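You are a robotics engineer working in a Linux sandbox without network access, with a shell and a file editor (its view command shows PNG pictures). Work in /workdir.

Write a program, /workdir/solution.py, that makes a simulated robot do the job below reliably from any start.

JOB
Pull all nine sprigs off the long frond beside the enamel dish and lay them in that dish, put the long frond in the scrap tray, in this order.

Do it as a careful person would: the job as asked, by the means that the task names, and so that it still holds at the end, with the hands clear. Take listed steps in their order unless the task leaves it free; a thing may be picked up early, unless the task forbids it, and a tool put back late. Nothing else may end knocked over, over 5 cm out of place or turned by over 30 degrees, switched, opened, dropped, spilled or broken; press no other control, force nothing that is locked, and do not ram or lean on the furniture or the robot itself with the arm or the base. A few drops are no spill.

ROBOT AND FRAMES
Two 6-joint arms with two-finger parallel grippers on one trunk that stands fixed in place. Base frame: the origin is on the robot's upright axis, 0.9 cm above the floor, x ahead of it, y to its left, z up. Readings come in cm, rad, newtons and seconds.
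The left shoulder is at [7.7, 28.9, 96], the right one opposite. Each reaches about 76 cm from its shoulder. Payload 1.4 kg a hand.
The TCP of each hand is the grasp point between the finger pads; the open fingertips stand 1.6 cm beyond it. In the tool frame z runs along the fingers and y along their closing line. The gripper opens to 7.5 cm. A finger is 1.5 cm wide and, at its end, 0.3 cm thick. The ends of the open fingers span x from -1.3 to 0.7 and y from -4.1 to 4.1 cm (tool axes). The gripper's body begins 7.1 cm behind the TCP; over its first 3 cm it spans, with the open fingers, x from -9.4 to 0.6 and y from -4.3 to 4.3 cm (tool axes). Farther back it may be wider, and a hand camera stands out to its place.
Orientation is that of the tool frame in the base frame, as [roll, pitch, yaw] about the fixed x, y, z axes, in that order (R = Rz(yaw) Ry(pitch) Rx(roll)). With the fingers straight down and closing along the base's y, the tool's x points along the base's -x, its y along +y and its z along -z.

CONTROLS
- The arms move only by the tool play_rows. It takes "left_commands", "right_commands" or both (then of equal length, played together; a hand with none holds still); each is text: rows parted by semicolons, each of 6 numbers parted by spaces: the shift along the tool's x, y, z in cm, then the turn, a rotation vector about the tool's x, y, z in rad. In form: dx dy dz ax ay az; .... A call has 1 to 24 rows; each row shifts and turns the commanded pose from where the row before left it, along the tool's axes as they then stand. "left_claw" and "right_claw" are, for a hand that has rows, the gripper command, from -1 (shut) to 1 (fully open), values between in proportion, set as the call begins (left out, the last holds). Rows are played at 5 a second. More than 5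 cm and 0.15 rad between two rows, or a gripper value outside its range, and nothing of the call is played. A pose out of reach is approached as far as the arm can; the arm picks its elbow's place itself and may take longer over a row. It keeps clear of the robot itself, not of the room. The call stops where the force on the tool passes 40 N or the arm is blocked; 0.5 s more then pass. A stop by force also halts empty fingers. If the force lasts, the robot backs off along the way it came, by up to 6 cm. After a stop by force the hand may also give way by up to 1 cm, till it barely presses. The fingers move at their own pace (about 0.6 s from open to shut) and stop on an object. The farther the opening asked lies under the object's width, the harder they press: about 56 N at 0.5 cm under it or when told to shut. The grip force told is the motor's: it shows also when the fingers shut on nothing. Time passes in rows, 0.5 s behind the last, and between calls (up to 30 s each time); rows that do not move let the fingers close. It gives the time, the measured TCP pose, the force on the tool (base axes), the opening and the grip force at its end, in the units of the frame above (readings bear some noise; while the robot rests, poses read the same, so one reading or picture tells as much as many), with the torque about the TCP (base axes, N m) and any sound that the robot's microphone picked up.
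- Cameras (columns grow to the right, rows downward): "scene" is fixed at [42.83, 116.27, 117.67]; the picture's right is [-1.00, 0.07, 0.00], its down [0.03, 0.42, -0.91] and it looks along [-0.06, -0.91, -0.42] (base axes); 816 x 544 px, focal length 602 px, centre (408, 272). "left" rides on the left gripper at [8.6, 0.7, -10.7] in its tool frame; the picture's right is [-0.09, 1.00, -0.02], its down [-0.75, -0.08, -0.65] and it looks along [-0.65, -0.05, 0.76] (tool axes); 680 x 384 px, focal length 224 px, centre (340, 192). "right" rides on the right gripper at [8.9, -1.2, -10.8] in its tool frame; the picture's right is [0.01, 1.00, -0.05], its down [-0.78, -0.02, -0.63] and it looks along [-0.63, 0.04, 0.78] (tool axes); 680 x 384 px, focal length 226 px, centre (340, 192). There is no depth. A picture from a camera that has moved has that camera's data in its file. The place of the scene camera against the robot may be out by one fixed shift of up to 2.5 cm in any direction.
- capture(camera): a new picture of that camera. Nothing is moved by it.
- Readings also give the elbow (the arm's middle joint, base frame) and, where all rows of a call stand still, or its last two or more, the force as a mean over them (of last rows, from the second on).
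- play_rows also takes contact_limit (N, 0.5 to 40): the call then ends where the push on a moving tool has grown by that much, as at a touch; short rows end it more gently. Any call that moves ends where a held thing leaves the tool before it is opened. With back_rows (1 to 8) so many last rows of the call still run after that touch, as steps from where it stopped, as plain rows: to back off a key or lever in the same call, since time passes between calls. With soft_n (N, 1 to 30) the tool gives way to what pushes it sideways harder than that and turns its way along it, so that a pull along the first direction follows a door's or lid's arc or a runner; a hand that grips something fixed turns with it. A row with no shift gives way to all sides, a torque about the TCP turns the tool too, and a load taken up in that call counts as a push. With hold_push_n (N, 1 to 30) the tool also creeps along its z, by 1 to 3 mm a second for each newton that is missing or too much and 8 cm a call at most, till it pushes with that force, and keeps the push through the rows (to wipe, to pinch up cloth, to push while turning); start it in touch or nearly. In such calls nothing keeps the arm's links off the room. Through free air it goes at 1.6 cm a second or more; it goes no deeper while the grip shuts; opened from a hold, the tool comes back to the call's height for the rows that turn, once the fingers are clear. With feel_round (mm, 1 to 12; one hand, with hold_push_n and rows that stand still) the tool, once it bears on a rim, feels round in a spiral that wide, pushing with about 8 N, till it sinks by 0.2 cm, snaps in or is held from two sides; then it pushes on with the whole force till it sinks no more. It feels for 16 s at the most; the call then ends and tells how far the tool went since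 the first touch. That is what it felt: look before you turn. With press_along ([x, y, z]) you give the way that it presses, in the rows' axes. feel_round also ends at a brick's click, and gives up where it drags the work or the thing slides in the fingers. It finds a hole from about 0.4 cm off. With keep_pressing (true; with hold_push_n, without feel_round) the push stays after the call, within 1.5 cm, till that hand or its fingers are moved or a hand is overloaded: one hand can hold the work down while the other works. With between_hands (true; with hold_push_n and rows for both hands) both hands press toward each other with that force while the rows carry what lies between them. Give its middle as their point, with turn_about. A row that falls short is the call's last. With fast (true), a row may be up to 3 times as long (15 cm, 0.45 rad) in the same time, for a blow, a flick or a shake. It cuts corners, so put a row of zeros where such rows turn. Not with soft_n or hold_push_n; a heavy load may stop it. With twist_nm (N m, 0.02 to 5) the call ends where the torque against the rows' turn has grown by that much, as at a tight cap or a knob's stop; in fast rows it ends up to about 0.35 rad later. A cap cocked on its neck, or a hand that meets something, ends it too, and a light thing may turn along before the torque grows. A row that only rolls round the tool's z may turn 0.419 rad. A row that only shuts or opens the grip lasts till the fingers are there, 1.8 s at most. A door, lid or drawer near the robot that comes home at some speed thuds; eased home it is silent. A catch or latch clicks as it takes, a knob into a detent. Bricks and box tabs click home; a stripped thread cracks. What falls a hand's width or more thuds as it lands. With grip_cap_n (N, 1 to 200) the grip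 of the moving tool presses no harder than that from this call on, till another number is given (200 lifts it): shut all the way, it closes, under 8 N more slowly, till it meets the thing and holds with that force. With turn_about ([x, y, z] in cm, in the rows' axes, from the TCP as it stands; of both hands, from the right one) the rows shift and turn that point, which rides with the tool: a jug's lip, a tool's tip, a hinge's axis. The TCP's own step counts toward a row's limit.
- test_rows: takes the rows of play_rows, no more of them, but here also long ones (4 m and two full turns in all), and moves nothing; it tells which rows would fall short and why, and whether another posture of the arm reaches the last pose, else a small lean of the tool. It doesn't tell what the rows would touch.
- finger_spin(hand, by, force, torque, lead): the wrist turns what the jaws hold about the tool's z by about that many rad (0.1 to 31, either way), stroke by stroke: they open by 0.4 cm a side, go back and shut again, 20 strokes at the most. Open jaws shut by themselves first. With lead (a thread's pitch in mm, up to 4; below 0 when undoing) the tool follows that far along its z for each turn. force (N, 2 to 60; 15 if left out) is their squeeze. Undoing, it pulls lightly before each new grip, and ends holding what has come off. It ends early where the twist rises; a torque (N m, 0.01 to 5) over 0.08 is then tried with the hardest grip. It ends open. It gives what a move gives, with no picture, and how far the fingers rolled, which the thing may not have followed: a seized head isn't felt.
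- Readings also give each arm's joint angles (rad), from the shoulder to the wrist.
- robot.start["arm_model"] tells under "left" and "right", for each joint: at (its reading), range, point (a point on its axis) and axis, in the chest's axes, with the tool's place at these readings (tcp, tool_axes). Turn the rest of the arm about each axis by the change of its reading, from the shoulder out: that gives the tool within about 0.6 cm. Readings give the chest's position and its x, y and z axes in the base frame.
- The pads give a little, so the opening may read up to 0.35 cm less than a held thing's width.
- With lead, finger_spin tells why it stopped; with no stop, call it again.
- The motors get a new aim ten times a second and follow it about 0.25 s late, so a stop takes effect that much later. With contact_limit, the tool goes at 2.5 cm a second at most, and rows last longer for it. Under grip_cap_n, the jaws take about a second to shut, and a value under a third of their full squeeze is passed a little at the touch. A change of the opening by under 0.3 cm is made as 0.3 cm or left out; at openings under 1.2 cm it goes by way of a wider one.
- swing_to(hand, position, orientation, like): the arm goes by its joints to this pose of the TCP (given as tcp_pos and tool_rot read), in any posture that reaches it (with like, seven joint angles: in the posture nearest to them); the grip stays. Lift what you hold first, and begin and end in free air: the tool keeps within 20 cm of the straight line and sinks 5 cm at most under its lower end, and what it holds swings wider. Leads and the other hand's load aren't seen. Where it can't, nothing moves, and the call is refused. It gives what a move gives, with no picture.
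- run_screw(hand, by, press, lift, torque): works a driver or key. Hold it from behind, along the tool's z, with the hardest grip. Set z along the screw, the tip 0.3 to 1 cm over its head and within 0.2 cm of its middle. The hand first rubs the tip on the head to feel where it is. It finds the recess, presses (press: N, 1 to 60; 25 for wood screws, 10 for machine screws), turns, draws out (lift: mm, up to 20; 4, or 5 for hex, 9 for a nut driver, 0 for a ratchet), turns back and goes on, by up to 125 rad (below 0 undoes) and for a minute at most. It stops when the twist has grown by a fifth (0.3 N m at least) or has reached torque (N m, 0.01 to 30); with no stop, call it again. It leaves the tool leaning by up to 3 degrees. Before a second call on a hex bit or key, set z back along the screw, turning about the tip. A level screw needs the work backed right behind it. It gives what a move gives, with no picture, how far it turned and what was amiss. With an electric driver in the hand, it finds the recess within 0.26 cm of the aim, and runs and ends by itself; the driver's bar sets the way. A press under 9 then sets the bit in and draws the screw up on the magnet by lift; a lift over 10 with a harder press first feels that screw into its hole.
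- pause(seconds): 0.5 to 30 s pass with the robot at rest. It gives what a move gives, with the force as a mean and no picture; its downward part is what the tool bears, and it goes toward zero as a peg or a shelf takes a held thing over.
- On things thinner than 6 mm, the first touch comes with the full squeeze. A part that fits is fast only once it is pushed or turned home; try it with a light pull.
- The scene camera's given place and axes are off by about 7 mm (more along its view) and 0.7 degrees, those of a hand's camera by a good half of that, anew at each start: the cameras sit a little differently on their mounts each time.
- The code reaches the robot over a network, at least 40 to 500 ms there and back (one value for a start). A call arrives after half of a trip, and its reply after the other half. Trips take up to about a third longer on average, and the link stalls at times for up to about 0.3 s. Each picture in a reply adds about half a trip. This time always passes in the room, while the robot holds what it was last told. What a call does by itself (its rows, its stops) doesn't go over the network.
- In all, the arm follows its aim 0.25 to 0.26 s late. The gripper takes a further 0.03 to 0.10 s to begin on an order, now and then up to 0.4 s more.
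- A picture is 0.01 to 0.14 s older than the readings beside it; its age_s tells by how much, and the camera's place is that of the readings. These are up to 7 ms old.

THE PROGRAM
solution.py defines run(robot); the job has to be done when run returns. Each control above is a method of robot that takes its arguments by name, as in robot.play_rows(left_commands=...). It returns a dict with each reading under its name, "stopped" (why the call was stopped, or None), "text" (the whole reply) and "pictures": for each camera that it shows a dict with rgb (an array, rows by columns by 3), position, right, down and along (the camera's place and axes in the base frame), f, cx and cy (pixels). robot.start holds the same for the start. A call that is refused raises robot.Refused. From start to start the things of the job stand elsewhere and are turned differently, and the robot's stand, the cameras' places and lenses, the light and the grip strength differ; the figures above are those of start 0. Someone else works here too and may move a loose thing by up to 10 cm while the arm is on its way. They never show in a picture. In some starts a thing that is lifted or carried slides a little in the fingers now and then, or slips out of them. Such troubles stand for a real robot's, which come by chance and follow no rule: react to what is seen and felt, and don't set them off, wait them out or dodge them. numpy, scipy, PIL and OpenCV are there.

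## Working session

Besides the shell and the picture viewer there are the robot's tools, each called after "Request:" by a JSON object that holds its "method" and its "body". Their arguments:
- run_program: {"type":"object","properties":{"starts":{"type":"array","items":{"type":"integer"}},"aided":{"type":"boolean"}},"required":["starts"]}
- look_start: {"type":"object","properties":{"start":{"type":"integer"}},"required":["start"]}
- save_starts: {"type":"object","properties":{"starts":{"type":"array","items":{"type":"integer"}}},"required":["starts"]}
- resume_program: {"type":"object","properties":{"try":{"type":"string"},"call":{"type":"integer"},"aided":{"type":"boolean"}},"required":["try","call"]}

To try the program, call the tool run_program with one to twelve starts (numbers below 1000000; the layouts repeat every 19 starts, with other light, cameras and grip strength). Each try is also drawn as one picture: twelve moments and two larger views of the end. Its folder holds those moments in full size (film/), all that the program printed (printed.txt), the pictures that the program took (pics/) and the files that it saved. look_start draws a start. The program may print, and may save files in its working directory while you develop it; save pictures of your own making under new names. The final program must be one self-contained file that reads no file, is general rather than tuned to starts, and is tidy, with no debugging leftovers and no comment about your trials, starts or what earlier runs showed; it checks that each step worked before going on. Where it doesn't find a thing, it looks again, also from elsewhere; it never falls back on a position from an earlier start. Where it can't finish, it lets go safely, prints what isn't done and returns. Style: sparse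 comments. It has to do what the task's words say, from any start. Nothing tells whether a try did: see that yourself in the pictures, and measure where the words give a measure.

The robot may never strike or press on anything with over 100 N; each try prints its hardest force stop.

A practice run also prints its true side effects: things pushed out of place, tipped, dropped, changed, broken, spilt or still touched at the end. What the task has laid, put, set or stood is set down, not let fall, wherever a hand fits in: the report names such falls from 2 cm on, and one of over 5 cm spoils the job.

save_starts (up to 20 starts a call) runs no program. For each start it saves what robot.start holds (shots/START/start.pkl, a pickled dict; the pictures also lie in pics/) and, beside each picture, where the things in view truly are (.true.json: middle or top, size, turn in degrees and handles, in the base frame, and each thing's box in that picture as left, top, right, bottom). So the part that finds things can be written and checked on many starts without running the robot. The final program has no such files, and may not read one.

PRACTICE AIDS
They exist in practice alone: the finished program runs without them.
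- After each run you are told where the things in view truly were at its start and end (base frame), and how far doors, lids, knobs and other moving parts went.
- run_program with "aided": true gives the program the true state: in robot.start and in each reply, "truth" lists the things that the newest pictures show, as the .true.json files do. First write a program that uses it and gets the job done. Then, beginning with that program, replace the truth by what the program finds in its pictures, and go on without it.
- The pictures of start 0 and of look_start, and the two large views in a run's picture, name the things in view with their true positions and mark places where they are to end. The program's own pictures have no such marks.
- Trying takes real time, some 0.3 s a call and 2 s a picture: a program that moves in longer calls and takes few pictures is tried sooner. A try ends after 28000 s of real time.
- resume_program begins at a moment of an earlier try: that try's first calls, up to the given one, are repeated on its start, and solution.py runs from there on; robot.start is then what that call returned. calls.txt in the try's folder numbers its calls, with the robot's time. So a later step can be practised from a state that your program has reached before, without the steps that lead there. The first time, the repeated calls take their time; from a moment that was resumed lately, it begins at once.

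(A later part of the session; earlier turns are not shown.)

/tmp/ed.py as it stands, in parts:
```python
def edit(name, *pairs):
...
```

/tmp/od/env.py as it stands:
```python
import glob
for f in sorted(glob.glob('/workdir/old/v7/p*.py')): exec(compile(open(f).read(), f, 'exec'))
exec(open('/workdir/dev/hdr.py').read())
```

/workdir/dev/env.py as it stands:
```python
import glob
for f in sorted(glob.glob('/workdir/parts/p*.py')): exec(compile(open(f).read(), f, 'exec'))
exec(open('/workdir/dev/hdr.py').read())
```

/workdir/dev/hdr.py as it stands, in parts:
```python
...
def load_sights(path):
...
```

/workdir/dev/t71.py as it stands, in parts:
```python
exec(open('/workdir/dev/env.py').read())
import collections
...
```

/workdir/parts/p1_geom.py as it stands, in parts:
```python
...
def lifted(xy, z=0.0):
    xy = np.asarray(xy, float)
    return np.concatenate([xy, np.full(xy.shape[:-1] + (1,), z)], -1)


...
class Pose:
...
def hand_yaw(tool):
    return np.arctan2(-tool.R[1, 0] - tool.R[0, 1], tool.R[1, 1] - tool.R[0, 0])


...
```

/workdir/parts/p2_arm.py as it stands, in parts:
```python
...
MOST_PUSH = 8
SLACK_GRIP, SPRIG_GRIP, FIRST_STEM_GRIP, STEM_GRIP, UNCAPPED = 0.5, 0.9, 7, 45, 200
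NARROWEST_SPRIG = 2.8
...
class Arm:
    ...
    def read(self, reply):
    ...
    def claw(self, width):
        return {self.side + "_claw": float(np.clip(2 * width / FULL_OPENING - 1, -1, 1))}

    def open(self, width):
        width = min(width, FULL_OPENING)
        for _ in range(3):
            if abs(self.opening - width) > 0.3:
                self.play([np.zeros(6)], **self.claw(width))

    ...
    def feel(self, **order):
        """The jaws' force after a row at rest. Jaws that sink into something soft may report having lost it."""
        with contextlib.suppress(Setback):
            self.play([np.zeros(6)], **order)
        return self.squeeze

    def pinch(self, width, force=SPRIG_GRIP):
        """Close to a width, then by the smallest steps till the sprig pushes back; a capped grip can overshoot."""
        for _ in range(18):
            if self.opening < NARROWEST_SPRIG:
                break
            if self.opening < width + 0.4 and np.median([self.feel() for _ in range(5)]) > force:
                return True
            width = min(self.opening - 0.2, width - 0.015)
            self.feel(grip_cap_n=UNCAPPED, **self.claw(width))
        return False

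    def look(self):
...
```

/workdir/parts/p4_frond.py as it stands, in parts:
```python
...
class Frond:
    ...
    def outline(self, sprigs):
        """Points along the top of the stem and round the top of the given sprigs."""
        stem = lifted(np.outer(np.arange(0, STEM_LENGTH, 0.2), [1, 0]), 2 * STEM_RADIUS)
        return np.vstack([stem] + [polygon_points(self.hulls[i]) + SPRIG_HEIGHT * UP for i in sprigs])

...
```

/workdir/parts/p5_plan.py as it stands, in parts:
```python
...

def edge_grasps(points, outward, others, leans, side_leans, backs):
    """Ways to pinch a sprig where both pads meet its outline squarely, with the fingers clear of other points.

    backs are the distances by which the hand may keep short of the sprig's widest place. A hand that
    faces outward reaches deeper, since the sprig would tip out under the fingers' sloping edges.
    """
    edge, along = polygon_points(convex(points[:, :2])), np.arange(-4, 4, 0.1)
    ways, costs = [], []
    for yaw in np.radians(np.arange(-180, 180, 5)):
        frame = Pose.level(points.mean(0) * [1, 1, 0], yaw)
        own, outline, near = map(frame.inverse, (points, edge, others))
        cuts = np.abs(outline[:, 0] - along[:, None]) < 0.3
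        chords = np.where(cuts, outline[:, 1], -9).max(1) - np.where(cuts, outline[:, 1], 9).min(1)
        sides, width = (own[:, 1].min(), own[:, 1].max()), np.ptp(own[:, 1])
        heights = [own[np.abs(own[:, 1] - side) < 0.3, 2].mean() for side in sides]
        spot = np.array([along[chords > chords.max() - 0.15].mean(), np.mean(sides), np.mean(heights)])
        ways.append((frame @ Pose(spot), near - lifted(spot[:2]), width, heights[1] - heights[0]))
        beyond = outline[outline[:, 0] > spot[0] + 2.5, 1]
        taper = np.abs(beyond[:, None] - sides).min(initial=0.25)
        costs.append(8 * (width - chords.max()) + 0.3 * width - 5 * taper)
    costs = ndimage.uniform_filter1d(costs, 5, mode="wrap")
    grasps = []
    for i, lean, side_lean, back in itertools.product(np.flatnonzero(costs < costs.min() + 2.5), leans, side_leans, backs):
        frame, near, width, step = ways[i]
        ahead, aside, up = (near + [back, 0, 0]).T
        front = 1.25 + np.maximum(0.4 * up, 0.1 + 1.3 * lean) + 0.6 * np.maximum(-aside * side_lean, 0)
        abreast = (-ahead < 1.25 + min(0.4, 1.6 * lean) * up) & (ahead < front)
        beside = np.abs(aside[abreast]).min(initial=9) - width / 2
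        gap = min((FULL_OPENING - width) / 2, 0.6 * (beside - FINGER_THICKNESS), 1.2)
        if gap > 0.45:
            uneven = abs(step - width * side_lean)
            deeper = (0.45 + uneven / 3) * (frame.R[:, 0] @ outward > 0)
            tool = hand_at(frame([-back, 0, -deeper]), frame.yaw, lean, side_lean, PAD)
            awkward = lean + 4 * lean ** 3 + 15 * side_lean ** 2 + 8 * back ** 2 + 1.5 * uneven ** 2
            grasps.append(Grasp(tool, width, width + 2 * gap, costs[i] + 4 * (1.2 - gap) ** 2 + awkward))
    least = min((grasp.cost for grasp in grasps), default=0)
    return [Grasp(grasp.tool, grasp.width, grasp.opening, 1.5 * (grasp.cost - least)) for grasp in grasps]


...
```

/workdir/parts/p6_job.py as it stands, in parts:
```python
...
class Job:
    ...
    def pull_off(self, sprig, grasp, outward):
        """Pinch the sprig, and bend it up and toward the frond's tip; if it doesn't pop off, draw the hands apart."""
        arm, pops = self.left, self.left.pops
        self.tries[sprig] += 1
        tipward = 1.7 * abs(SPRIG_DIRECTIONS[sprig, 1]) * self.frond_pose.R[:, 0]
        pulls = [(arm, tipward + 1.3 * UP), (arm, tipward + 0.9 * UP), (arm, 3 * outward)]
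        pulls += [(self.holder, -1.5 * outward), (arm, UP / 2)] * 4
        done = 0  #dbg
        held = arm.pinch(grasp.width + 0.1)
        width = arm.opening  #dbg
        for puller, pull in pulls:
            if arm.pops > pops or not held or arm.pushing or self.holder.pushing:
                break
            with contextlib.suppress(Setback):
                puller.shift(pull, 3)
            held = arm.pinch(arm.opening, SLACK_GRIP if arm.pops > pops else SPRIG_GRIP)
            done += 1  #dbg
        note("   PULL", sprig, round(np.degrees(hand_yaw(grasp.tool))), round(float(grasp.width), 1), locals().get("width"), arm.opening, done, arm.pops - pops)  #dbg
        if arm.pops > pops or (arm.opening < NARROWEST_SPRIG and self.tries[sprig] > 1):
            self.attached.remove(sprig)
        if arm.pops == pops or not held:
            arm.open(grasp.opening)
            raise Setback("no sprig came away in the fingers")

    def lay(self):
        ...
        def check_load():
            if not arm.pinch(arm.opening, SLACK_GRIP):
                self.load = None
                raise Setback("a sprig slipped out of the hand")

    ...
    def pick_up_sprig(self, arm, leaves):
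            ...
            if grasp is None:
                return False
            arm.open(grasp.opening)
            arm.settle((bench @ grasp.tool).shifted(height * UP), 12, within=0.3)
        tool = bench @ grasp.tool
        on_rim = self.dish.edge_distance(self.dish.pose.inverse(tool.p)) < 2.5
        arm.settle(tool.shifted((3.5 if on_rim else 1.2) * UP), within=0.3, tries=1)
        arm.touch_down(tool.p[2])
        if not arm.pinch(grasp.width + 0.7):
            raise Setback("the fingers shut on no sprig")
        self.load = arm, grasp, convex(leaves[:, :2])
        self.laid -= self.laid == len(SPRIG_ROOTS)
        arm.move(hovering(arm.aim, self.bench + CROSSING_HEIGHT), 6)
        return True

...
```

```bash
cd /workdir; cat > /tmp/e.py <<'E'
exec(open('/workdir/dev/ed.py').read())
edit('p2','= 0.5, 0.9, 7, 45, 200','= 0.35, 0.65, 7, 45, 200',
('    def pinch(self','        return False\n'),
'''    def pinch(self, force=SPRIG_GRIP, widest=FULL_OPENING):
        """Close on a sprig by the smallest steps till it pushes back; a capped grip would overshoot and crush it."""
        width = self.opening
        for _ in range(18):
            if self.opening < NARROWEST_SPRIG:
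                break
            if self.opening < widest and np.median([self.feel() for _ in range(5)]) > force:
                return True
            width = min(self.opening - 0.2, width - 0.015)
            self.feel(grip_cap_n=UNCAPPED, **self.claw(width))
''')
edit('p6',
'        held = arm.pinch(grasp.width + 0.1)\n','        arm.open(grasp.width + 0.13)\n        held = arm.pinch(widest=grasp.width - 0.3)\n',
'held = arm.pinch(arm.opening, SLACK_GRIP if arm.pops > pops else SPRIG_GRIP)','held = arm.pinch(SLACK_GRIP if arm.pops > pops else SPRIG_GRIP)',
'arm.pinch(arm.opening, SLACK_GRIP):','arm.pinch(SLACK_GRIP):',
'        if not arm.pinch(grasp.width + 0.7):','        arm.open(grasp.width + 0.6)\n        if not arm.pinch():')
edit('p5',
'''        spot = np.array([along[chords > chords.max() - 0.15].mean(), np.mean(sides), np.mean(heights)])
        ways.append((frame @ Pose(spot), near - lifted(spot[:2]), width, heights[1] - heights[0]))
        beyond = outline[outline[:, 0] > spot[0] + 2.5, 1]
        taper = np.abs(beyond[:, None] - sides).min(initial=0.25)
        costs.append(8 * (width - chords.max()) + 0.3 * width - 5 * taper)
    costs = ndimage.uniform_filter1d(costs, 5, mode="wrap")
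''','''        widest = along[chords > chords.max() - 0.15]
        spot = np.array([widest.mean(), np.mean(sides), np.mean(heights)])
        ways.append((frame @ Pose(spot), near - lifted(spot[:2]), width, heights[1] - heights[0], np.ptp(widest)))
        taper = np.abs(outline[outline[:, 0] > spot[0] + 2.5, 1:2] - sides).min(initial=0.25)
        wedging = pinched_width((outline - spot) @ rot(0.2 * np.sign(outward[1]) * UP)) - pinched_width(outline - spot)
        costs.append(8 * (width - chords.max()) + 0.3 * width - 5 * taper - 15 * min(wedging, 0.1))
    costs = ndimage.uniform_filter1d(costs, 5, mode="wrap")
''',
'frame, near, width, step = ways[i]','frame, near, width, step, flank = ways[i]',
'+ 8 * back ** 2 +','+ 8 * (back / max(flank, 1)) ** 2 +',
'''def edge_grasps(''','''def pinched_width(outline):
    return np.ptp(outline[np.abs(outline[:, 0]) < 1.1, 1])


def edge_grasps(''')
E
cat dev/ed.py | head -12; python3 /tmp/e.py; sed -n '/def pinch/,/def look/p' parts/p2_arm.py | tail -6; cat > dev/t72.py <<'E'
exec(open('/workdir/dev/env.py').read())
for run in sys.argv[2:]:
    L,F,S,views=load_sights(run)
    for s in map(int,sys.argv[1]):
        P=np.vstack([F.leaves[s],lifted(SPRIG_ROOTS[s],STEM_RADIUS)]);best={}
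        G=edge_grasps(P,SPRIG_DIRECTIONS[s],F.outline(list(range(s))),(0.25, 0.4, 0.55), (0, -0.15, 0.15, -0.3, 0.3), (0,.2,.4,.7,1.0,1.3))
        for g in G:
            y=int(round(np.degrees(hand_yaw(g.tool))/5)*5)
            if y not in best or g.cost<best[y].cost: best[y]=g
        print(run[14:],f's{s}',*[f"{y}:{g.cost:.1f}/{(g.opening-g.width)/2:.1f}" for y,g in sorted(best.items()) if g.cost<(9 if s==6 else 1.5)])
E
python3 dev/t72.py 012345678 runs/062_start144; python3 dev/t72.py 6 runs/062_start14[1356]
```

```text
def edit(name, *pairs):
    import glob
    p=glob.glob(f'/workdir/parts/{name}*')[0] if '/' not in name else name; s=open(p).read()
    for a,b in zip(pairs[::2],pairs[1::2]):
        if isinstance(a,tuple):
            i=s.index(a[0]); j=s.index(a[1],i); s=s[:i]+b+s[j:]
        else:
            assert s.count(a)==1,(s.count(a),a); s=s.replace(a,b)
    open(p,'w').write(s)
                return True
            width = min(self.opening - 0.2, width - 0.015)
            self.feel(grip_cap_n=UNCAPPED, **self.claw(width))
        return False

    def look(self):
144 s0 -70:1.2/1.2 -65:0.4/1.0 -60:1.1/0.6 105:1.1/1.2 110:0.1/1.2 115:0.0/1.0 120:1.2/0.6
144 s1 -115:1.4/0.9 -110:0.0/1.2 -105:0.8/1.2 70:0.3/1.2
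144 s2 -70:0.6/1.1 105:0.6/1.1 110:0.0/1.1
144 s3 -110:0.0/1.2 -105:0.2/1.2 -100:0.8/1.2 70:0.2/1.2 75:0.8/1.2
144 s4 -90:1.4/0.7 -85:0.6/0.8 -80:0.8/0.9 -75:0.6/1.0 -70:0.8/1.0 95:0.4/0.8 100:0.1/0.9 105:0.0/1.0 110:0.6/1.0
144 s5 -115:1.1/0.8 -110:0.0/1.2 -105:1.2/1.1 70:1.3/0.9
144 s6 -85:0.9/0.7 -80:0.0/0.8 -75:0.6/0.8 -70:1.2/0.7 -65:1.8/0.6 -60:6.3/0.6 90:3.6/0.7 95:1.3/0.7 100:0.0/0.8 105:0.2/0.8 110:0.7/0.7 115:1.6/0.6 120:4.4/0.6 125:7.3/0.6
144 s7 -120:1.4/0.7 -115:0.0/0.8 -110:0.1/0.8 -105:1.3/0.8 65:0.6/0.8 70:0.7/0.8 75:1.2/0.8
144 s8 -180:1.4/0.8 -20:1.4/1.2 -15:0.9/1.2 -10:0.2/1.2 -5:0.2/1.2 160:1.4/1.2 165:0.8/1.2 170:0.0/1.2 175:0.1/1.2
141 s6 -80:3.0/0.6 -75:1.1/0.7 -70:0.4/0.7 -65:0.8/0.6 -60:1.6/0.6 -55:6.5/0.6 95:5.4/0.6 100:2.6/0.6 105:0.7/0.7 110:0.0/0.7 115:0.6/0.6 120:1.6/0.6 125:3.7/0.5 130:6.0/0.6 135:1.7/0.7 140:1.4/1.0 145:3.6/1.2
143 s6 -80:2.9/0.7 -75:1.0/0.7 -70:0.4/0.7 -65:0.8/0.6 -60:1.6/0.6 -55:6.7/0.6 95:5.6/0.7 100:2.5/0.7 105:0.6/0.7 110:0.0/0.7 115:0.6/0.6 120:2.1/0.6 125:3.8/0.5 130:6.0/0.6 135:1.2/0.7 140:1.0/1.0
145 s6 -80:2.0/0.6 -75:0.8/0.7 -70:0.7/0.7 -65:1.2/0.6 -60:6.7/0.6 90:7.5/0.5 95:4.1/0.5 100:1.3/0.6 105:0.0/0.7 110:0.1/0.7 115:1.0/0.6 120:4.0/0.6 125:7.8/0.6 130:5.7/0.6 135:4.1/0.8 140:3.6/1.1
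146 s6 -85:1.3/0.6 -80:0.2/0.7 -75:0.8/0.7 -70:1.2/0.7 -65:1.6/0.6 -60:6.7/0.6 90:4.0/0.6 95:1.4/0.6 100:0.0/0.7 105:0.2/0.7 110:0.6/0.7 115:1.5/0.6 120:4.1/0.5 125:6.6/0.6 130:8.3/0.7 135:5.1/0.9 140:7.3/1.2
```

```bash
cd /workdir; wc -l parts/*; cat parts/p6_job.py
```

```text
  236 parts/p1_geom.py
  264 parts/p2_arm.py
  211 parts/p3_vessel.py
  315 parts/p4_frond.py
  257 parts/p5_plan.py
  596 parts/p6_job.py
 1879 total
# ---------------------------------------------------------------- the job

SPRIG_PULL = 2.4
# How far the frond may be from its expected pose: along, across, up; roll, pitch, yaw.
SLIGHT_DOUBT = np.array([0.8, 0.8, 0.5, 0.05, 0.03, 0.04])
WIDE_DOUBT = np.array([2.0, 2.0, 2.0, 0.15, 0.1, 0.1])
# Which of these a picture of the bare stem can tell.
FROM_ABOVE, FROM_BEHIND, FROM_ASIDE = np.maximum([[1, 1, 0, 0, 0, 1], [0, 1, 0, 0, 0, 1], [1, 1, 0, 0, 1, 0]], 0.02)
MOST_STEPS, MOST_SETBACKS_IN_A_ROW, MOST_TRIES, MOST_SEARCHES = 70, 5, 3, 6


class Job:
    def __init__(self, robot):
        self.left, self.right = Arm(robot, "left"), Arm(robot, "right")
        self.left.other, self.right.other = self.right, self.left
        self.site = Site()
        self.dish, self.tray = self.site.dish, self.site.tray
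        self.frond = self.holder = self.placing = self.seat = self.load = None
        self.attached, self.tried_grasps = list(range(len(SPRIG_ROOTS))), []
        self.tries, self.times_missed = np.zeros((2, len(SPRIG_ROOTS)))
        self.laid = self.setbacks = self.searches = 0
        self.located = self.gathered = False

    @property
    def bench(self):
        return self.dish.pose.p[2]

    @property
    def frond_pose(self):
        """While a hand holds the frond, its placing is kept in that hand's frame."""
        return self.holder.pose @ self.placing if self.holder else self.placing

    @property
    def scrapped(self):
        if self.holder or not (self.gathered and self.located):
            return False
        ends = (self.tray.pose.inverse @ self.placing)(STEM_ENDS)
        return self.tray.edge_distance(ends).max() < 0 and ends[:, 2].max() < self.tray.height / 2

    def set_frond(self, pose, holder):
        self.holder, self.placing = holder, holder.pose.inverse @ pose if holder else pose

    def check_hold(self):
        if self.holder and self.holder.empty:
            self.set_frond(self.holder.last_full @ self.placing, None)
            raise Setback("the frond slipped out of the hand")

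    # ---- finding things

    def find_dish(self):
        arm, heights = self.left, (71, 73, 75, 77, 79)
        pose = None if self.setbacks else self.dish.find(arm.look(), heights)
        for y in (10, 35, -10):
            pose = pose or self.dish.find(arm.look_at([45, y, 75], 0, 36), heights)
        if pose is None:
            raise Setback("the dish wasn't found")
        views = arm.calibrate([arm.look_at(pose.p, yaw, height + 2 * self.setbacks)
                               for yaw, height in ((-0.7, 26), (0, 30), (0.5, 26))])
        poses = [self.dish.find(view, heights) for view in views]
        if None in poses:
            raise Setback("the dish wasn't seen from every side")
        skew, self.dish.pose = wrist_skew(views, poses)
        arm.skew = arm.skew + skew
        self.dish.bench = self.tray.bench = self.bench
        note("dish", truth_error(self.dish.pose, name="enamel dish"))  #dbg

    def find_tray(self):
        arm, height = self.left, 30 + 2 * self.setbacks
        for beyond in (41, 52, 30):
            self.tray.pose = self.tray.find(arm.look_at(self.dish.pose.p + [0, beyond, 0], 0, height + 3), [self.bench])
            if self.tray.pose and self.tray.follow(arm.look_at(self.tray.pose.p, self.tray.pose.yaw - np.pi / 2, height)):
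                note("tray", truth_error(self.tray.pose, name="scrap tray"))  #dbg
                return
        self.tray.pose = None
        raise Setback("the scrap tray wasn't found")

    def search_frond(self, near):
        """Rough pose of the lying frond, and the arm that looks at it."""
        for aside in (0, -13, 13, -30, 30):
            spot = lifted(near[:2] + [0, aside], self.bench)
            arm = self.left if spot[1] > 0 and self.frond else self.right
            if abs(arm.other.pose.p[1] - spot[1]) < 35:
                arm.other.park(self.bench + 20)
            view = arm.look_at(spot, 0, 30 + 2 * self.setbacks, 0.4)
            if self.frond:
                self.follow_nearer_vessel(view)
            self.dish.mark_clutter(view)
            rough = spot_frond(view, spot, self.attached, self.placing and self.placing.yaw)
            if rough:
                return rough, arm
        raise Setback("the frond wasn't found")

    def learn_frond(self):
        rough, arm = self.search_frond(self.dish.pose.p - [0, 40, 0])
        middle = rough([18, 0, 0])
        rough = spot_frond(arm.look_at(middle, rough.yaw - 1.0, 28), middle, self.attached)
        if rough is None:
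            raise Setback("the frond wasn't found")
        stations = ((0, (5, 16, 26, 36)), (-np.pi / 2, (31, 13)), (-np.pi, (35, 25, 15, 4)))
        views = [arm.look_at(rough([along, 0, 0]), rough.yaw + turn, 20, 0.4)
                 for turn, places in stations for along in places]
        self.frond = Frond(arm.calibrate(views), rough)
        arm.skew = arm.skew + self.frond.skew
        self.set_frond(self.frond.pose, None)
        self.located = True
        row = self.tray.pose.p - middle
        self.site.strip = Pose.level(self.dish.pose.p, np.arctan2(row[1], row[0]))
        self.site.near_end = self.site.strip.inverse(self.frond.pose.p)[0]
        note("learnt", truth_error(self.frond.pose))  #dbg

    def locate_frond(self):
        self.placing, arm = self.search_frond(self.placing(STEM_MIDDLE))
        view = arm.look_at(self.placing(STEM_MIDDLE), self.placing.yaw % np.pi - np.pi / 2, 26)
        self.follow_nearer_vessel(view)
        for _ in range(2):
            if self.attached:
                self.sight_frond(view, WIDE_DOUBT)
            else:
                self.sight_stem(view, WIDE_DOUBT * FROM_ABOVE)
                self.placing = self.site.resting_pose(self.placing)
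        self.located = True
        note("located", truth_error(self.placing), "in tray frame", (self.tray.pose.inverse @ self.placing)([[0, 0, 0], [33, 0, 0]]).ravel(), "tray", truth_error(self.tray.pose, name="scrap tray"))  #dbg

    def sight(self, view, doubt, guesses, least_fit):
        """Bring the frond's pose up to date from a picture; guesses are lists of the sprigs that it may have."""
        self.check_hold()
        about = self.placing.inverse(FINGERTIP) if self.holder else STEM_MIDDLE
        for sprigs in guesses:
            pose, fit = self.frond.track(view, self.frond_pose, sprigs, about, doubt)
            note("    sight", fit, "x", self.frond.last[0][:3], np.degrees(self.frond.last[0][3:]).round(1), truth_error(pose), "tilt", np.degrees(pose.R[2, :2]).round(1))  #dbg
            if fit > least_fit:
                return self.set_frond(pose, self.holder)
        raise Setback("the frond isn't where it was expected")

    def sight_stem(self, view, doubt):
        self.dish.mark_clutter(view)
        self.sight(view, doubt, [[]], 0.55)

    def sight_frond(self, view, doubt=SLIGHT_DOUBT, least_fit=0.6):
        self.dish.mark_clutter(view)
        guesses = [self.attached] + [self.sprigs_seen(view)] * bool(self.holder)
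        self.sight(view, doubt * (1 if guesses[-1] else FROM_ABOVE), guesses, least_fit)
        seen = self.sprigs_seen(view)
        self.times_missed += 1
        self.times_missed[seen] = 0
        popped_unasked = self.left.pops + len(self.attached) > len(SPRIG_ROOTS)
        in_doubt = [sprig for sprig in self.attached if self.times_missed[sprig] < 3 and not popped_unasked]
        if seen != self.attached: note("ATTACHED", self.attached, "->", seen, in_doubt, self.frond.leafiness(view, self.frond_pose))  #dbg
        self.attached = sorted({*seen, *in_doubt})

    def sprigs_seen(self, view):
        return [sprig for sprig, leafy in enumerate(self.frond.leafiness(view, self.frond_pose))
                if (not leafy < 0.1 if sprig in self.attached else leafy > 0.25 and self.tries[sprig] < MOST_TRIES)]

    def follow_nearer_vessel(self, view):
        min(self.dish, self.tray, key=lambda vessel: np.linalg.norm(vessel.pose.p - view.tool.p)).follow(view)

    def follow_dish(self, arm, view):
        """Keep up with the dish; if it has gone from the picture, look from higher up."""
        if not self.dish.follow(view):
            for aside in (0, 12, -12):
                if self.dish.follow(arm.look_at(self.dish.pose.p + [0, aside, 0], 0, 28)):
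                    raise Setback("the dish was moved")
            raise Setback("the dish wasn't found")

    def follow_tray(self, view):
        view.count_as_hand(self.frond_pose(self.frond.outline([]) - STEM_RADIUS * UP), 0.7)
        return self.tray.follow(view)

    def survey(self):
        """Draw the frond back, and look over it and the dish from above."""
        self.draw_back()
        view = self.left.look_at(self.dish.pose([-15, 1, 0]), self.site.strip.yaw - 1.7, 33, 0.44)
        self.follow_dish(self.left, view)
        self.dish.take_stock(view)
        self.check_hold()
        try:
            self.sight_frond(view)
        except Setback:
            if self.setbacks < 1 and self.attached:
                self.sight_frond(self.holder.look(), WIDE_DOUBT)
                self.sight_frond(view)
            elif len(self.attached) > 2:
                raise
        return view

    # ---- handling the frond

    def line_up(self, arm, grasp, above, within):
        """Bring the hand to a height over a grasp on the frond, by its own camera."""
        goal = (self.frond_pose @ grasp.tool).shifted(above * UP)
        # A lying frond may have been pushed along, so that one pair of sprigs passes for the next.
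        least_fit = 0.86 - 0.04 * self.setbacks if self.attached and not self.holder else 0.6
        for allowed in within * np.linspace(1, 2, 5):
            arm.settle(goal, within=0.68 * within)
            if arm is self.left and grasp.width < 1:
                self.sight_stem(arm.look(), SLIGHT_DOUBT * FROM_BEHIND)
            else:
                self.sight_frond(arm.look(), least_fit=least_fit)
            goal = (self.frond_pose @ grasp.tool).shifted(above * UP)
            miss = goal.inverse(arm.pose(FINGERTIP)) - FINGERTIP
            note("   line_up", above, miss, np.degrees(rotvec(goal.R.T @ arm.pose.R)).round(1))  #dbg
            if abs(miss[1]) < allowed and np.linalg.norm(miss) < 2.5 * allowed:
                return goal
        raise Setback(f"the {arm.side} hand didn't come into line")

    def close_in(self, arm, grasp, above=0.0):
        expected = self.frond_pose(grasp.tips)
        goal = self.line_up(arm, grasp, APPROACH_HEIGHT - above, 0.6)
        droop = (expected - self.frond_pose(grasp.tips))[2]
        if self.holder and droop > 0.6:
            self.holder.shift(droop * UP)
            goal = self.line_up(arm, grasp, APPROACH_HEIGHT, 0.6)
        arm.settle(goal, within=0.2, tries=2)
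        self.line_up(arm, grasp, above, 0.15)

    def grip_stem(self, arm):
        pose = self.frond_pose
        if not 0.1 < arm.grip(FIRST_STEM_GRIP) < 1.0:
            raise Setback(f"the {arm.side} hand missed the stem")
        note("   width", arm.opening)  #dbg
        return pose

    def pick_up_frond(self):
        pose, self.located = self.frond_pose, False
        options = [(grasp.cost + 10, self.right, grasp) for grasp in butt_grasps()]
        if not self.attached:
            options += [(grasp.cost + 5 * (not self.site.is_clear((pose @ grasp.tool).shifted(UP), grasp.opening)),
                         self.left, grasp) for grasp in middle_grasps() if self.left.slack(pose @ grasp.tool) > 0
                        and self.site.plan_scrapping(self.left, grasp.tool)]
        options = [(cost, arm, grasp) for cost, arm, grasp in options if arm.slack((pose @ grasp.tool).shifted(2 * UP)) > 0.03]
        if not options:
            raise Setback("the frond is out of reach")
        _, arm, grasp = min(options, key=lambda option: option[0])
        note("pick", arm.side, grasp.tips, grasp.tool.R[:, 2])  #dbg
        if np.linalg.norm(arm.other.pose.p - pose(grasp.tips)) < 45:
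            arm.other.park(self.bench + 20)
        arm.move((pose @ grasp.tool).shifted(6 * UP))
        arm.open(grasp.opening)
        self.close_in(arm, grasp, 0.4)
        arm.touch_down((self.frond_pose @ grasp.tool).p[2] - 0.6)
        self.set_frond(self.grip_stem(arm), arm)
        self.seat = grasp.tool
        tip_up = -0.03 * bool(self.attached) * pose.R[:, 1]
        arm.move(arm.aim.turned(tip_up, arm.aim(FINGERTIP)).shifted(1.5 * UP), 3)
        arm.grip(STEM_GRIP)
        arm.shift(max(self.bench + CARRY_HEIGHT - self.frond_pose(grasp.tips * [1, 0, 0])[2], 0) * UP)
        self.sight_frond(arm.look())

    def carry_frond(self, pose):
        """Level the frond at the new height where it is, then take it there; going ahead, its tip is kept high."""
        now, hold = self.frond_pose, self.placing.inverse
        level = Pose.level(lifted(now.p[:2], pose.p[2]), now.yaw)
        if now([[0, 0, 0], [STEM_LENGTH, 8, 0], [STEM_LENGTH, -8, 0]])[:, 2].min() < pose.p[2] - 0.7:
            self.holder.settle(level @ hold, within=0.3, tries=2)
        if now.inverse(pose.p)[0] > 2:
            raised = Pose(0.6 * UP, rot([0, -0.06, 0])) @ hold
            self.holder.move(pose @ raised, 12, [level @ raised] * 2)
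        self.holder.settle(pose @ hold, 12, within=0.3, tries=2)

    def draw_back(self, through=None):
        """Take the frond away from the dish; given a spot, the stem keeps running through that."""
        if self.holder is not self.right:
            return
        now, hold = self.frond_pose, self.placing.inverse
        spots = [self.dish.pose([-17, 0, 0])] + [through] * (through is not None)
        rest = self.site.plan_rest(self.holder, hold, spots)
        if through is not None:
            way = [Pose.level(butt, np.arctan2(*(through - butt)[1::-1])) @ hold
                   if np.linalg.norm(through - butt) < STEM_LENGTH + 6 else rest @ hold
                   for butt in np.linspace(now.p, rest.p, 11)[1:]]
            self.holder.move(way[-1], 12, [tool for tool in way if np.linalg.norm(tool.p - way[-1].p) > 1])
        elif np.linalg.norm(rest.p - now.p) > 4:
            self.carry_frond(rest)

    def plan_meeting(self, grasps, pull=None):
        return self.site.plan_meeting(self.holder, self.placing, self.seat, grasps, self.frond.outline(self.attached), pull)

    def meet(self, pose, grasp):
        """Bring the frond to a pose and the free hand over the grasp; who makes room goes first."""
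        arm = self.holder.other
        note("MEET", arm.side, self.attached[-1:], "cost", grasp.cost, "at", self.dish.pose.inverse(pose(grasp.tips)), np.degrees(pose.yaw), "tips", grasp.tips, np.degrees(hand_yaw(grasp.tool)), grasp.tool.R[2, :2], "w", grasp.width, grasp.opening)  #dbg
        nearing = ((pose @ self.placing.inverse).p - self.holder.pose.p) @ (arm.pose.p - self.holder.pose.p) > 0
        tool = pose @ grasp.tool
        over_tip = None
        if arm is self.left and grasp.width < 1:
            over_tip = arm.viewpoint(pose([STEM_LENGTH, 0, 0]), hand_yaw(tool), 23)
            beside = pose([STEM_LENGTH - 5, 6, 2])
            tool = hand_at(beside, min(pose.yaw - np.pi / 2, arm.bearing(beside) + 1.4), 0.6)
        if not nearing:
            self.carry_frond(pose)
        arm.settle(tool.shifted(7 * UP), 16, within=1.0, tries=1)
        arm.open(grasp.opening)
        if nearing:
            self.carry_frond(pose)
        if over_tip:
            self.sight_stem(arm.look(), WIDE_DOUBT * FROM_ASIDE)
            # Coming from the same side to the look and to the grasp takes up the joints' play alike.
            arm.move(over_tip, via=[over_tip.shifted(4 * pose.R[:, 0])])
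            self.sight_stem(arm.look(), WIDE_DOUBT * FROM_ABOVE)
        self.close_in(arm, grasp)

    def hand_over(self, grasps):
        giver, taker = self.holder, self.holder.other
        plan = self.plan_meeting(grasps)
        if plan is None:
            raise Setback("the hands can't meet on the stem")
        _, pose, grasp = plan
        self.meet(pose, grasp)
        if self.setbacks:
            taker.shift(-0.7 * min(self.setbacks, 2) * UP)
        pose = self.grip_stem(taker)
        taker.grip(STEM_GRIP)
        self.set_frond(pose, taker)
        self.seat = grasp.tool
        giver.open(3)
        giver.shift(8 * np.sign((giver.pose.p - taker.pose.p) @ pose.R[:, 0]) * pose.R[:, 0] + 7 * UP, 8)

    def take_butt_back(self):
        self.hand_over(air_grasps([2.1], (-0.85, -0.7)))

    # ---- sprigs

    def pluck(self):
        self.survey()
        if not self.attached:
            return
        arm, sprig = self.left, self.attached[-1]
        hull, others = self.frond.hulls[sprig], self.frond.outline(self.attached[:-1])
        points = np.vstack([self.frond.leaves[sprig], lifted(SPRIG_ROOTS[sprig], STEM_RADIUS)])
        grasps = edge_grasps(points, SPRIG_DIRECTIONS[sprig], others,
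                             (0.25, 0.4, 0.55), (0, -0.15, 0.15, -0.3, 0.3), (0, 0.2, 0.4))
        for grasp, tried in itertools.product(grasps, self.tried_grasps):
            grasp.cost += 1.5 * grasp.resembles(tried)
        plan = self.plan_meeting(grasps, SPRIG_PULL * SPRIG_DIRECTIONS[sprig])
        note("plan", sprig, plan and plan[0])  #dbg
        steep_hold = self.seat.R[0, 2] < 0.6
        if sprig < 6 and (plan is None or steep_hold and plan[0] > (3.5 if sprig < 4 else 13)):
            bare = max(self.frond.hulls[i][:, 0].max() for i in self.attached) + 5
            return self.hand_over(air_grasps([min(bare + more, STEM_LENGTH - 1.5) for more in (0, 3, 6, 9)], (0.3, 0.5)))
        if plan is None:
            raise Setback("the hands can't meet at the next sprig")
        _, pose, grasp = plan
        self.tried_grasps.append(grasp)
        self.meet(pose, grasp)
        if sprig not in self.attached:
            raise Setback("the next sprig is no longer on the frond")
        outward = self.frond_pose.R @ SPRIG_DIRECTIONS[sprig]
        away = squared(arm.aim).shifted(SPRIG_PULL * outward)
        self.pull_off(sprig, grasp, outward)
        self.load = arm, grasp, hull
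        arm.move(away, 6, [Pose(lifted(away.p[:2], arm.aim.p[2]), arm.aim.R)])
        self.tries[sprig] = MOST_TRIES
        self.draw_back(self.frond_pose(grasp.tips * [1, -0.4, 0]))

    def pull_off(self, sprig, grasp, outward):
        """Pinch the sprig, and bend it up and toward the frond's tip; if it doesn't pop off, draw the hands apart."""
        arm, pops = self.left, self.left.pops
        self.tries[sprig] += 1
        tipward = 1.7 * abs(SPRIG_DIRECTIONS[sprig, 1]) * self.frond_pose.R[:, 0]
        pulls = [(arm, tipward + 1.3 * UP), (arm, tipward + 0.9 * UP), (arm, 3 * outward)]
        pulls += [(self.holder, -1.5 * outward), (arm, UP / 2)] * 4
        done = 0  #dbg
        arm.open(grasp.width + 0.13)
        held = arm.pinch(widest=grasp.width - 0.3)
        width = arm.opening  #dbg
        for puller, pull in pulls:
            if arm.pops > pops or not held or arm.pushing or self.holder.pushing:
                break
            with contextlib.suppress(Setback):
                puller.shift(pull, 3)
            held = arm.pinch(SLACK_GRIP if arm.pops > pops else SPRIG_GRIP)
            done += 1  #dbg
        note("   PULL", sprig, round(np.degrees(hand_yaw(grasp.tool))), round(float(grasp.width), 1), locals().get("width"), arm.opening, done, arm.pops - pops)  #dbg
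        if arm.pops > pops or (arm.opening < NARROWEST_SPRIG and self.tries[sprig] > 1):
            self.attached.remove(sprig)
        if arm.pops == pops or not held:
            arm.open(grasp.opening)
            raise Setback("no sprig came away in the fingers")

    def lay(self):
        arm, grasp, hull = self.load

        def check_load():
            if not arm.pinch(SLACK_GRIP):
                self.load = None
                raise Setback("a sprig slipped out of the hand")

        check_load()
        self.draw_back()
        if self.holder is None:
            arm.other.park(self.bench + 20)
        place = self.site.plan_laying(arm, grasp, hull)
        if place is None:
            raise Setback("no place in the dish is within reach")
        note("  LAY", place(FINGERTIP), np.degrees(hand_yaw(self.dish.pose @ place)), place.R[2, 2])  #dbg
        planned = self.dish.pose @ place
        if self.dish.edge_distance(self.dish.pose.inverse(arm.pose.p)) > -3.5:
            arm.settle(hovering(squared(arm.aim), self.bench + CROSSING_HEIGHT), within=0.5, tries=1)
            arm.move(hovering(planned, self.bench + CROSSING_HEIGHT), 12)
        arm.settle(hovering(planned, self.bench + HOVER_HEIGHT), 12, within=0.6)
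        self.follow_dish(arm, arm.look())
        tool = self.dish.pose @ place
        if np.linalg.norm(tool.p - planned.p) > 2.5:
            raise Setback("the dish was moved")
        arm.settle(hovering(tool, self.bench + HOVER_HEIGHT), within=0.35, tries=2)
        arm.shift((tool.p[2] - max(arm.aim.p[2], arm.pose.p[2])) * UP)
        check_load()
        note("   release", arm.pose.p - tool.p, arm.opening)  #dbg
        self.load = None
        self.laid += 1
        arm.open(max(arm.opening, grasp.width) + RELEASE)
        arm.move(hovering(arm.aim, self.bench + CROSSING_HEIGHT), 5)
        arm.open(FULL_OPENING)
        arm.shift(4 * UP, 8)

    def gather(self):
        """Look for a sprig that has come to lie outside the dish, and pick it up."""
        if self.holder is self.left:
            self.bring_stem()
        arm = self.holder.other
        if arm is self.left:
            view = self.survey()
            if arm.pops < len(SPRIG_ROOTS) and not self.setbacks:
                self.sight_frond(self.holder.look())
        else:
            view = arm.look_at(self.dish.pose.p, 0, 28, 0.42)
            self.follow_dish(arm, view)
        if self.attached:
            return
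        leaves = self.site.stray_leaves(view, self.dish.pose([0 if arm is self.left else -11, 0, 0]), 21)
        for along in (-26, -46):
            if leaves is None and self.laid < len(SPRIG_ROOTS):
                spot = self.site.strip([along, 0, 0])
                view = arm.look_at(spot, 0, 28, 0.42) if arm is self.right else view
                leaves = self.site.stray_leaves(view, spot, 18)
        self.searches += 1
        if leaves is not None and self.searches < MOST_SEARCHES:
            if self.pick_up_sprig(arm, leaves):
                return
            if arm is self.left:
                return self.take_stem_over()
        if leaves is not None:
            print("Not done: a sprig outside the dish couldn't be picked up.")
        self.gathered = True

    def pick_up_sprig(self, arm, leaves):
        """False if the arm can't reach it."""
        bench = Pose(self.bench * UP)
        rim = bench.inverse(self.dish.pose(self.dish.edge))
        facing = np.arctan2(*(self.dish.pose.p - leaves.mean(0))[1::-1])
        grasp = None
        for height in (10, 4.5, 4.5):
            view = arm.look() if grasp else arm.look_at(leaves.mean(0), facing, 24, 0.2)
            seen = self.site.stray_leaves(view, leaves.mean(0) * [1, 1, 0] + bench.p, 4)
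            if seen is None and grasp is None:
                raise Setback("a loose sprig went out of sight")
            if seen is not None and (grasp is None or len(seen) > 0.75 * len(leaves)):
                leaves = seen
            points = bench.inverse(leaves)
            grasps = edge_grasps(points, UP, rim, (0, 0.25, 0.5), (0, -0.15, 0.15), (0, 0.5, 1.0))
            grasps = grasps or edge_grasps(points, UP, rim[:0], (0.25, 0.5), [0], [0])
            note("STRAY", arm.side, self.dish.pose.inverse(leaves.mean(0)), len(leaves), len(grasps))  #dbg
            grasps.sort(key=lambda way: way.cost + (3 * np.abs(way.tool.R - grasp.tool.R).max() if grasp
                                                    else -np.cos(hand_yaw(way.tool) - facing)))
            grasp = next((way for way in grasps if arm.slack(bench @ way.tool) > 0.06
                          and self.site.is_clear((bench @ way.tool).shifted(3 * UP), way.opening)), None)
            if grasp is None:
                return False
            arm.open(grasp.opening)
            arm.settle((bench @ grasp.tool).shifted(height * UP), 12, within=0.3)
        tool = bench @ grasp.tool
        on_rim = self.dish.edge_distance(self.dish.pose.inverse(tool.p)) < 2.5
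        arm.settle(tool.shifted((3.5 if on_rim else 1.2) * UP), within=0.3, tries=1)
        arm.touch_down(tool.p[2])
        arm.open(grasp.width + 0.6)
        if not arm.pinch():
            raise Setback("the fingers shut on no sprig")
        self.load = arm, grasp, convex(leaves[:, :2])
        self.laid -= self.laid == len(SPRIG_ROOTS)
        arm.move(hovering(arm.aim, self.bench + CROSSING_HEIGHT), 6)
        return True

    # ---- the stem

    def take_stem_over(self):
        if self.setbacks > 1:
            self.survey()
        grasps = air_grasps(STEM_LENGTH / 2 + np.arange(0, 10, 3), (0.3, 0.15, 0.45))
        self.hand_over([grasp for grasp in grasps if self.site.plan_scrapping(self.left, grasp.tool)])

    def bring_stem(self):
        """Carry the stem to where the camera sees the tray's near end; gives the tool's pose in the tray."""
        arm, hold, strip = self.left, self.placing.inverse, self.site.strip
        place = self.site.plan_scrapping(arm, hold)
        if place is None:
            raise Setback("the scrap tray is out of reach")
        self.right.park(self.bench + 20)
        short = (self.tray.pose @ place).shifted(strip.R @ [-14, 0, 4.6])
        if np.linalg.norm(short.p - arm.pose.p) > 3:
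            arm.settle(Pose(lifted(arm.pose.p[:2], short.p[2]), arm.aim.R), within=0.4, tries=2)
        for along, yaw in ((-6, -np.pi / 2), (6, -0.5)):
            turning = strip @ Pose.level([along, 5, 0], yaw) @ upright(hold)
            if hand_yaw(turning) - hand_yaw(arm.pose) > 0.3 and strip.inverse(arm.pose.p)[0] < along:
                arm.move(Pose(lifted(turning.p[:2], short.p[2] + 0.4), turning.R), 12)
        arm.settle(short, 10, within=0.6, tries=1)
        self.check_hold()
        return place

    def scrap_stem(self):
        arm, place = self.left, self.bring_stem()
        planned = self.tray.pose @ place
        if not self.follow_tray(arm.look()):
            spot = self.tray.pose([4 * self.setbacks - 6, 0, 0])
            if not self.follow_tray(arm.look_at(spot, self.tray.pose.yaw - 1.0, 34)):
                raise Setback("the scrap tray wasn't found")
            self.bring_stem()
        note("tray", truth_error(self.tray.pose, name="scrap tray"), "stem", truth_error(self.frond_pose))  #dbg
        tool = self.tray.pose @ place
        if np.linalg.norm(tool.p - planned.p) > 3:
            raise Setback("the scrap tray was moved")
        arm.settle(tool.shifted(4.6 * UP), 10, within=0.25)
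        arm.settle(tool.shifted(0.4 * UP), within=0.3, tries=1)
        arm.touch_down(tool.p[2] - 0.3)
        note("stem", truth_error(self.frond_pose))  #dbg
        self.check_hold()
        self.set_frond(self.frond_pose, None)
        arm.open(2.0)
        arm.shift(8 * UP, 8)

    # ---- the order of work

    def next_step(self):
        if self.frond is None:
            return self.learn_frond if self.tray.pose else self.find_tray if self.dish.pose else self.find_dish
        if self.load:
            return self.lay
        if self.holder is None:
            return self.pick_up_frond if self.located else self.locate_frond
        if self.attached:
            return self.pluck if self.holder is self.right else self.take_butt_back
        if not self.gathered:
            return self.gather
        return self.scrap_stem if self.holder is self.left else self.take_stem_over

    def back_off(self):
        for arm in (self.left, self.right):
            laden = self.load and self.load[0] is arm
            rise = self.bench + (6 if laden else 14) - arm.pose.p[2] if self.dish.pose else 0
            if arm is not self.holder and rise > 1:
                if not laden:
                    arm.open(max(arm.opening + 0.5, 2.5))
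                arm.shift(rise * UP, 8)

    def work(self):
        for _ in range(MOST_STEPS):
            try:
                self.check_hold()
                if self.setbacks:
                    self.back_off()
                note("==", self.next_step().__name__)  #dbg
                self.next_step()()
                self.setbacks = 0
            except Setback as setback:
                note("SETBACK", setback)  #dbg
                self.setbacks += 1
                if self.setbacks > MOST_SETBACKS_IN_A_ROW:
                    raise
            if self.scrapped:
                return
        raise Setback("too many steps had to be repeated")

    def let_go(self):
        """Set down whatever the hands hold, and take them clear."""
        self.back_off()
        with contextlib.suppress(Setback):
            self.draw_back()
        for arm in {self.holder, self.load and self.load[0]} - {None}:
            arm.shift(min(self.bench + 5.5 - arm.pose.p[2], 0) * UP)
            arm.touch_down(self.bench + 2)
            arm.open(arm.opening + 1.5)
        self.holder = self.load = None
        self.back_off()


def run(robot):
    job = Job(robot)
    STATE["job"] = job  #dbg
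    try:
        job.work()
    except (Setback, robot.Refused) as trouble:
        note("FAILED", trouble)  #dbg
        sprigs = "" if job.gathered else "not all sprigs are in the dish, and "
        print(f"Not done: {sprigs}the frond isn't in the scrap tray ({trouble}).")
        with contextlib.suppress(Setback, robot.Refused):
            job.let_go()
```

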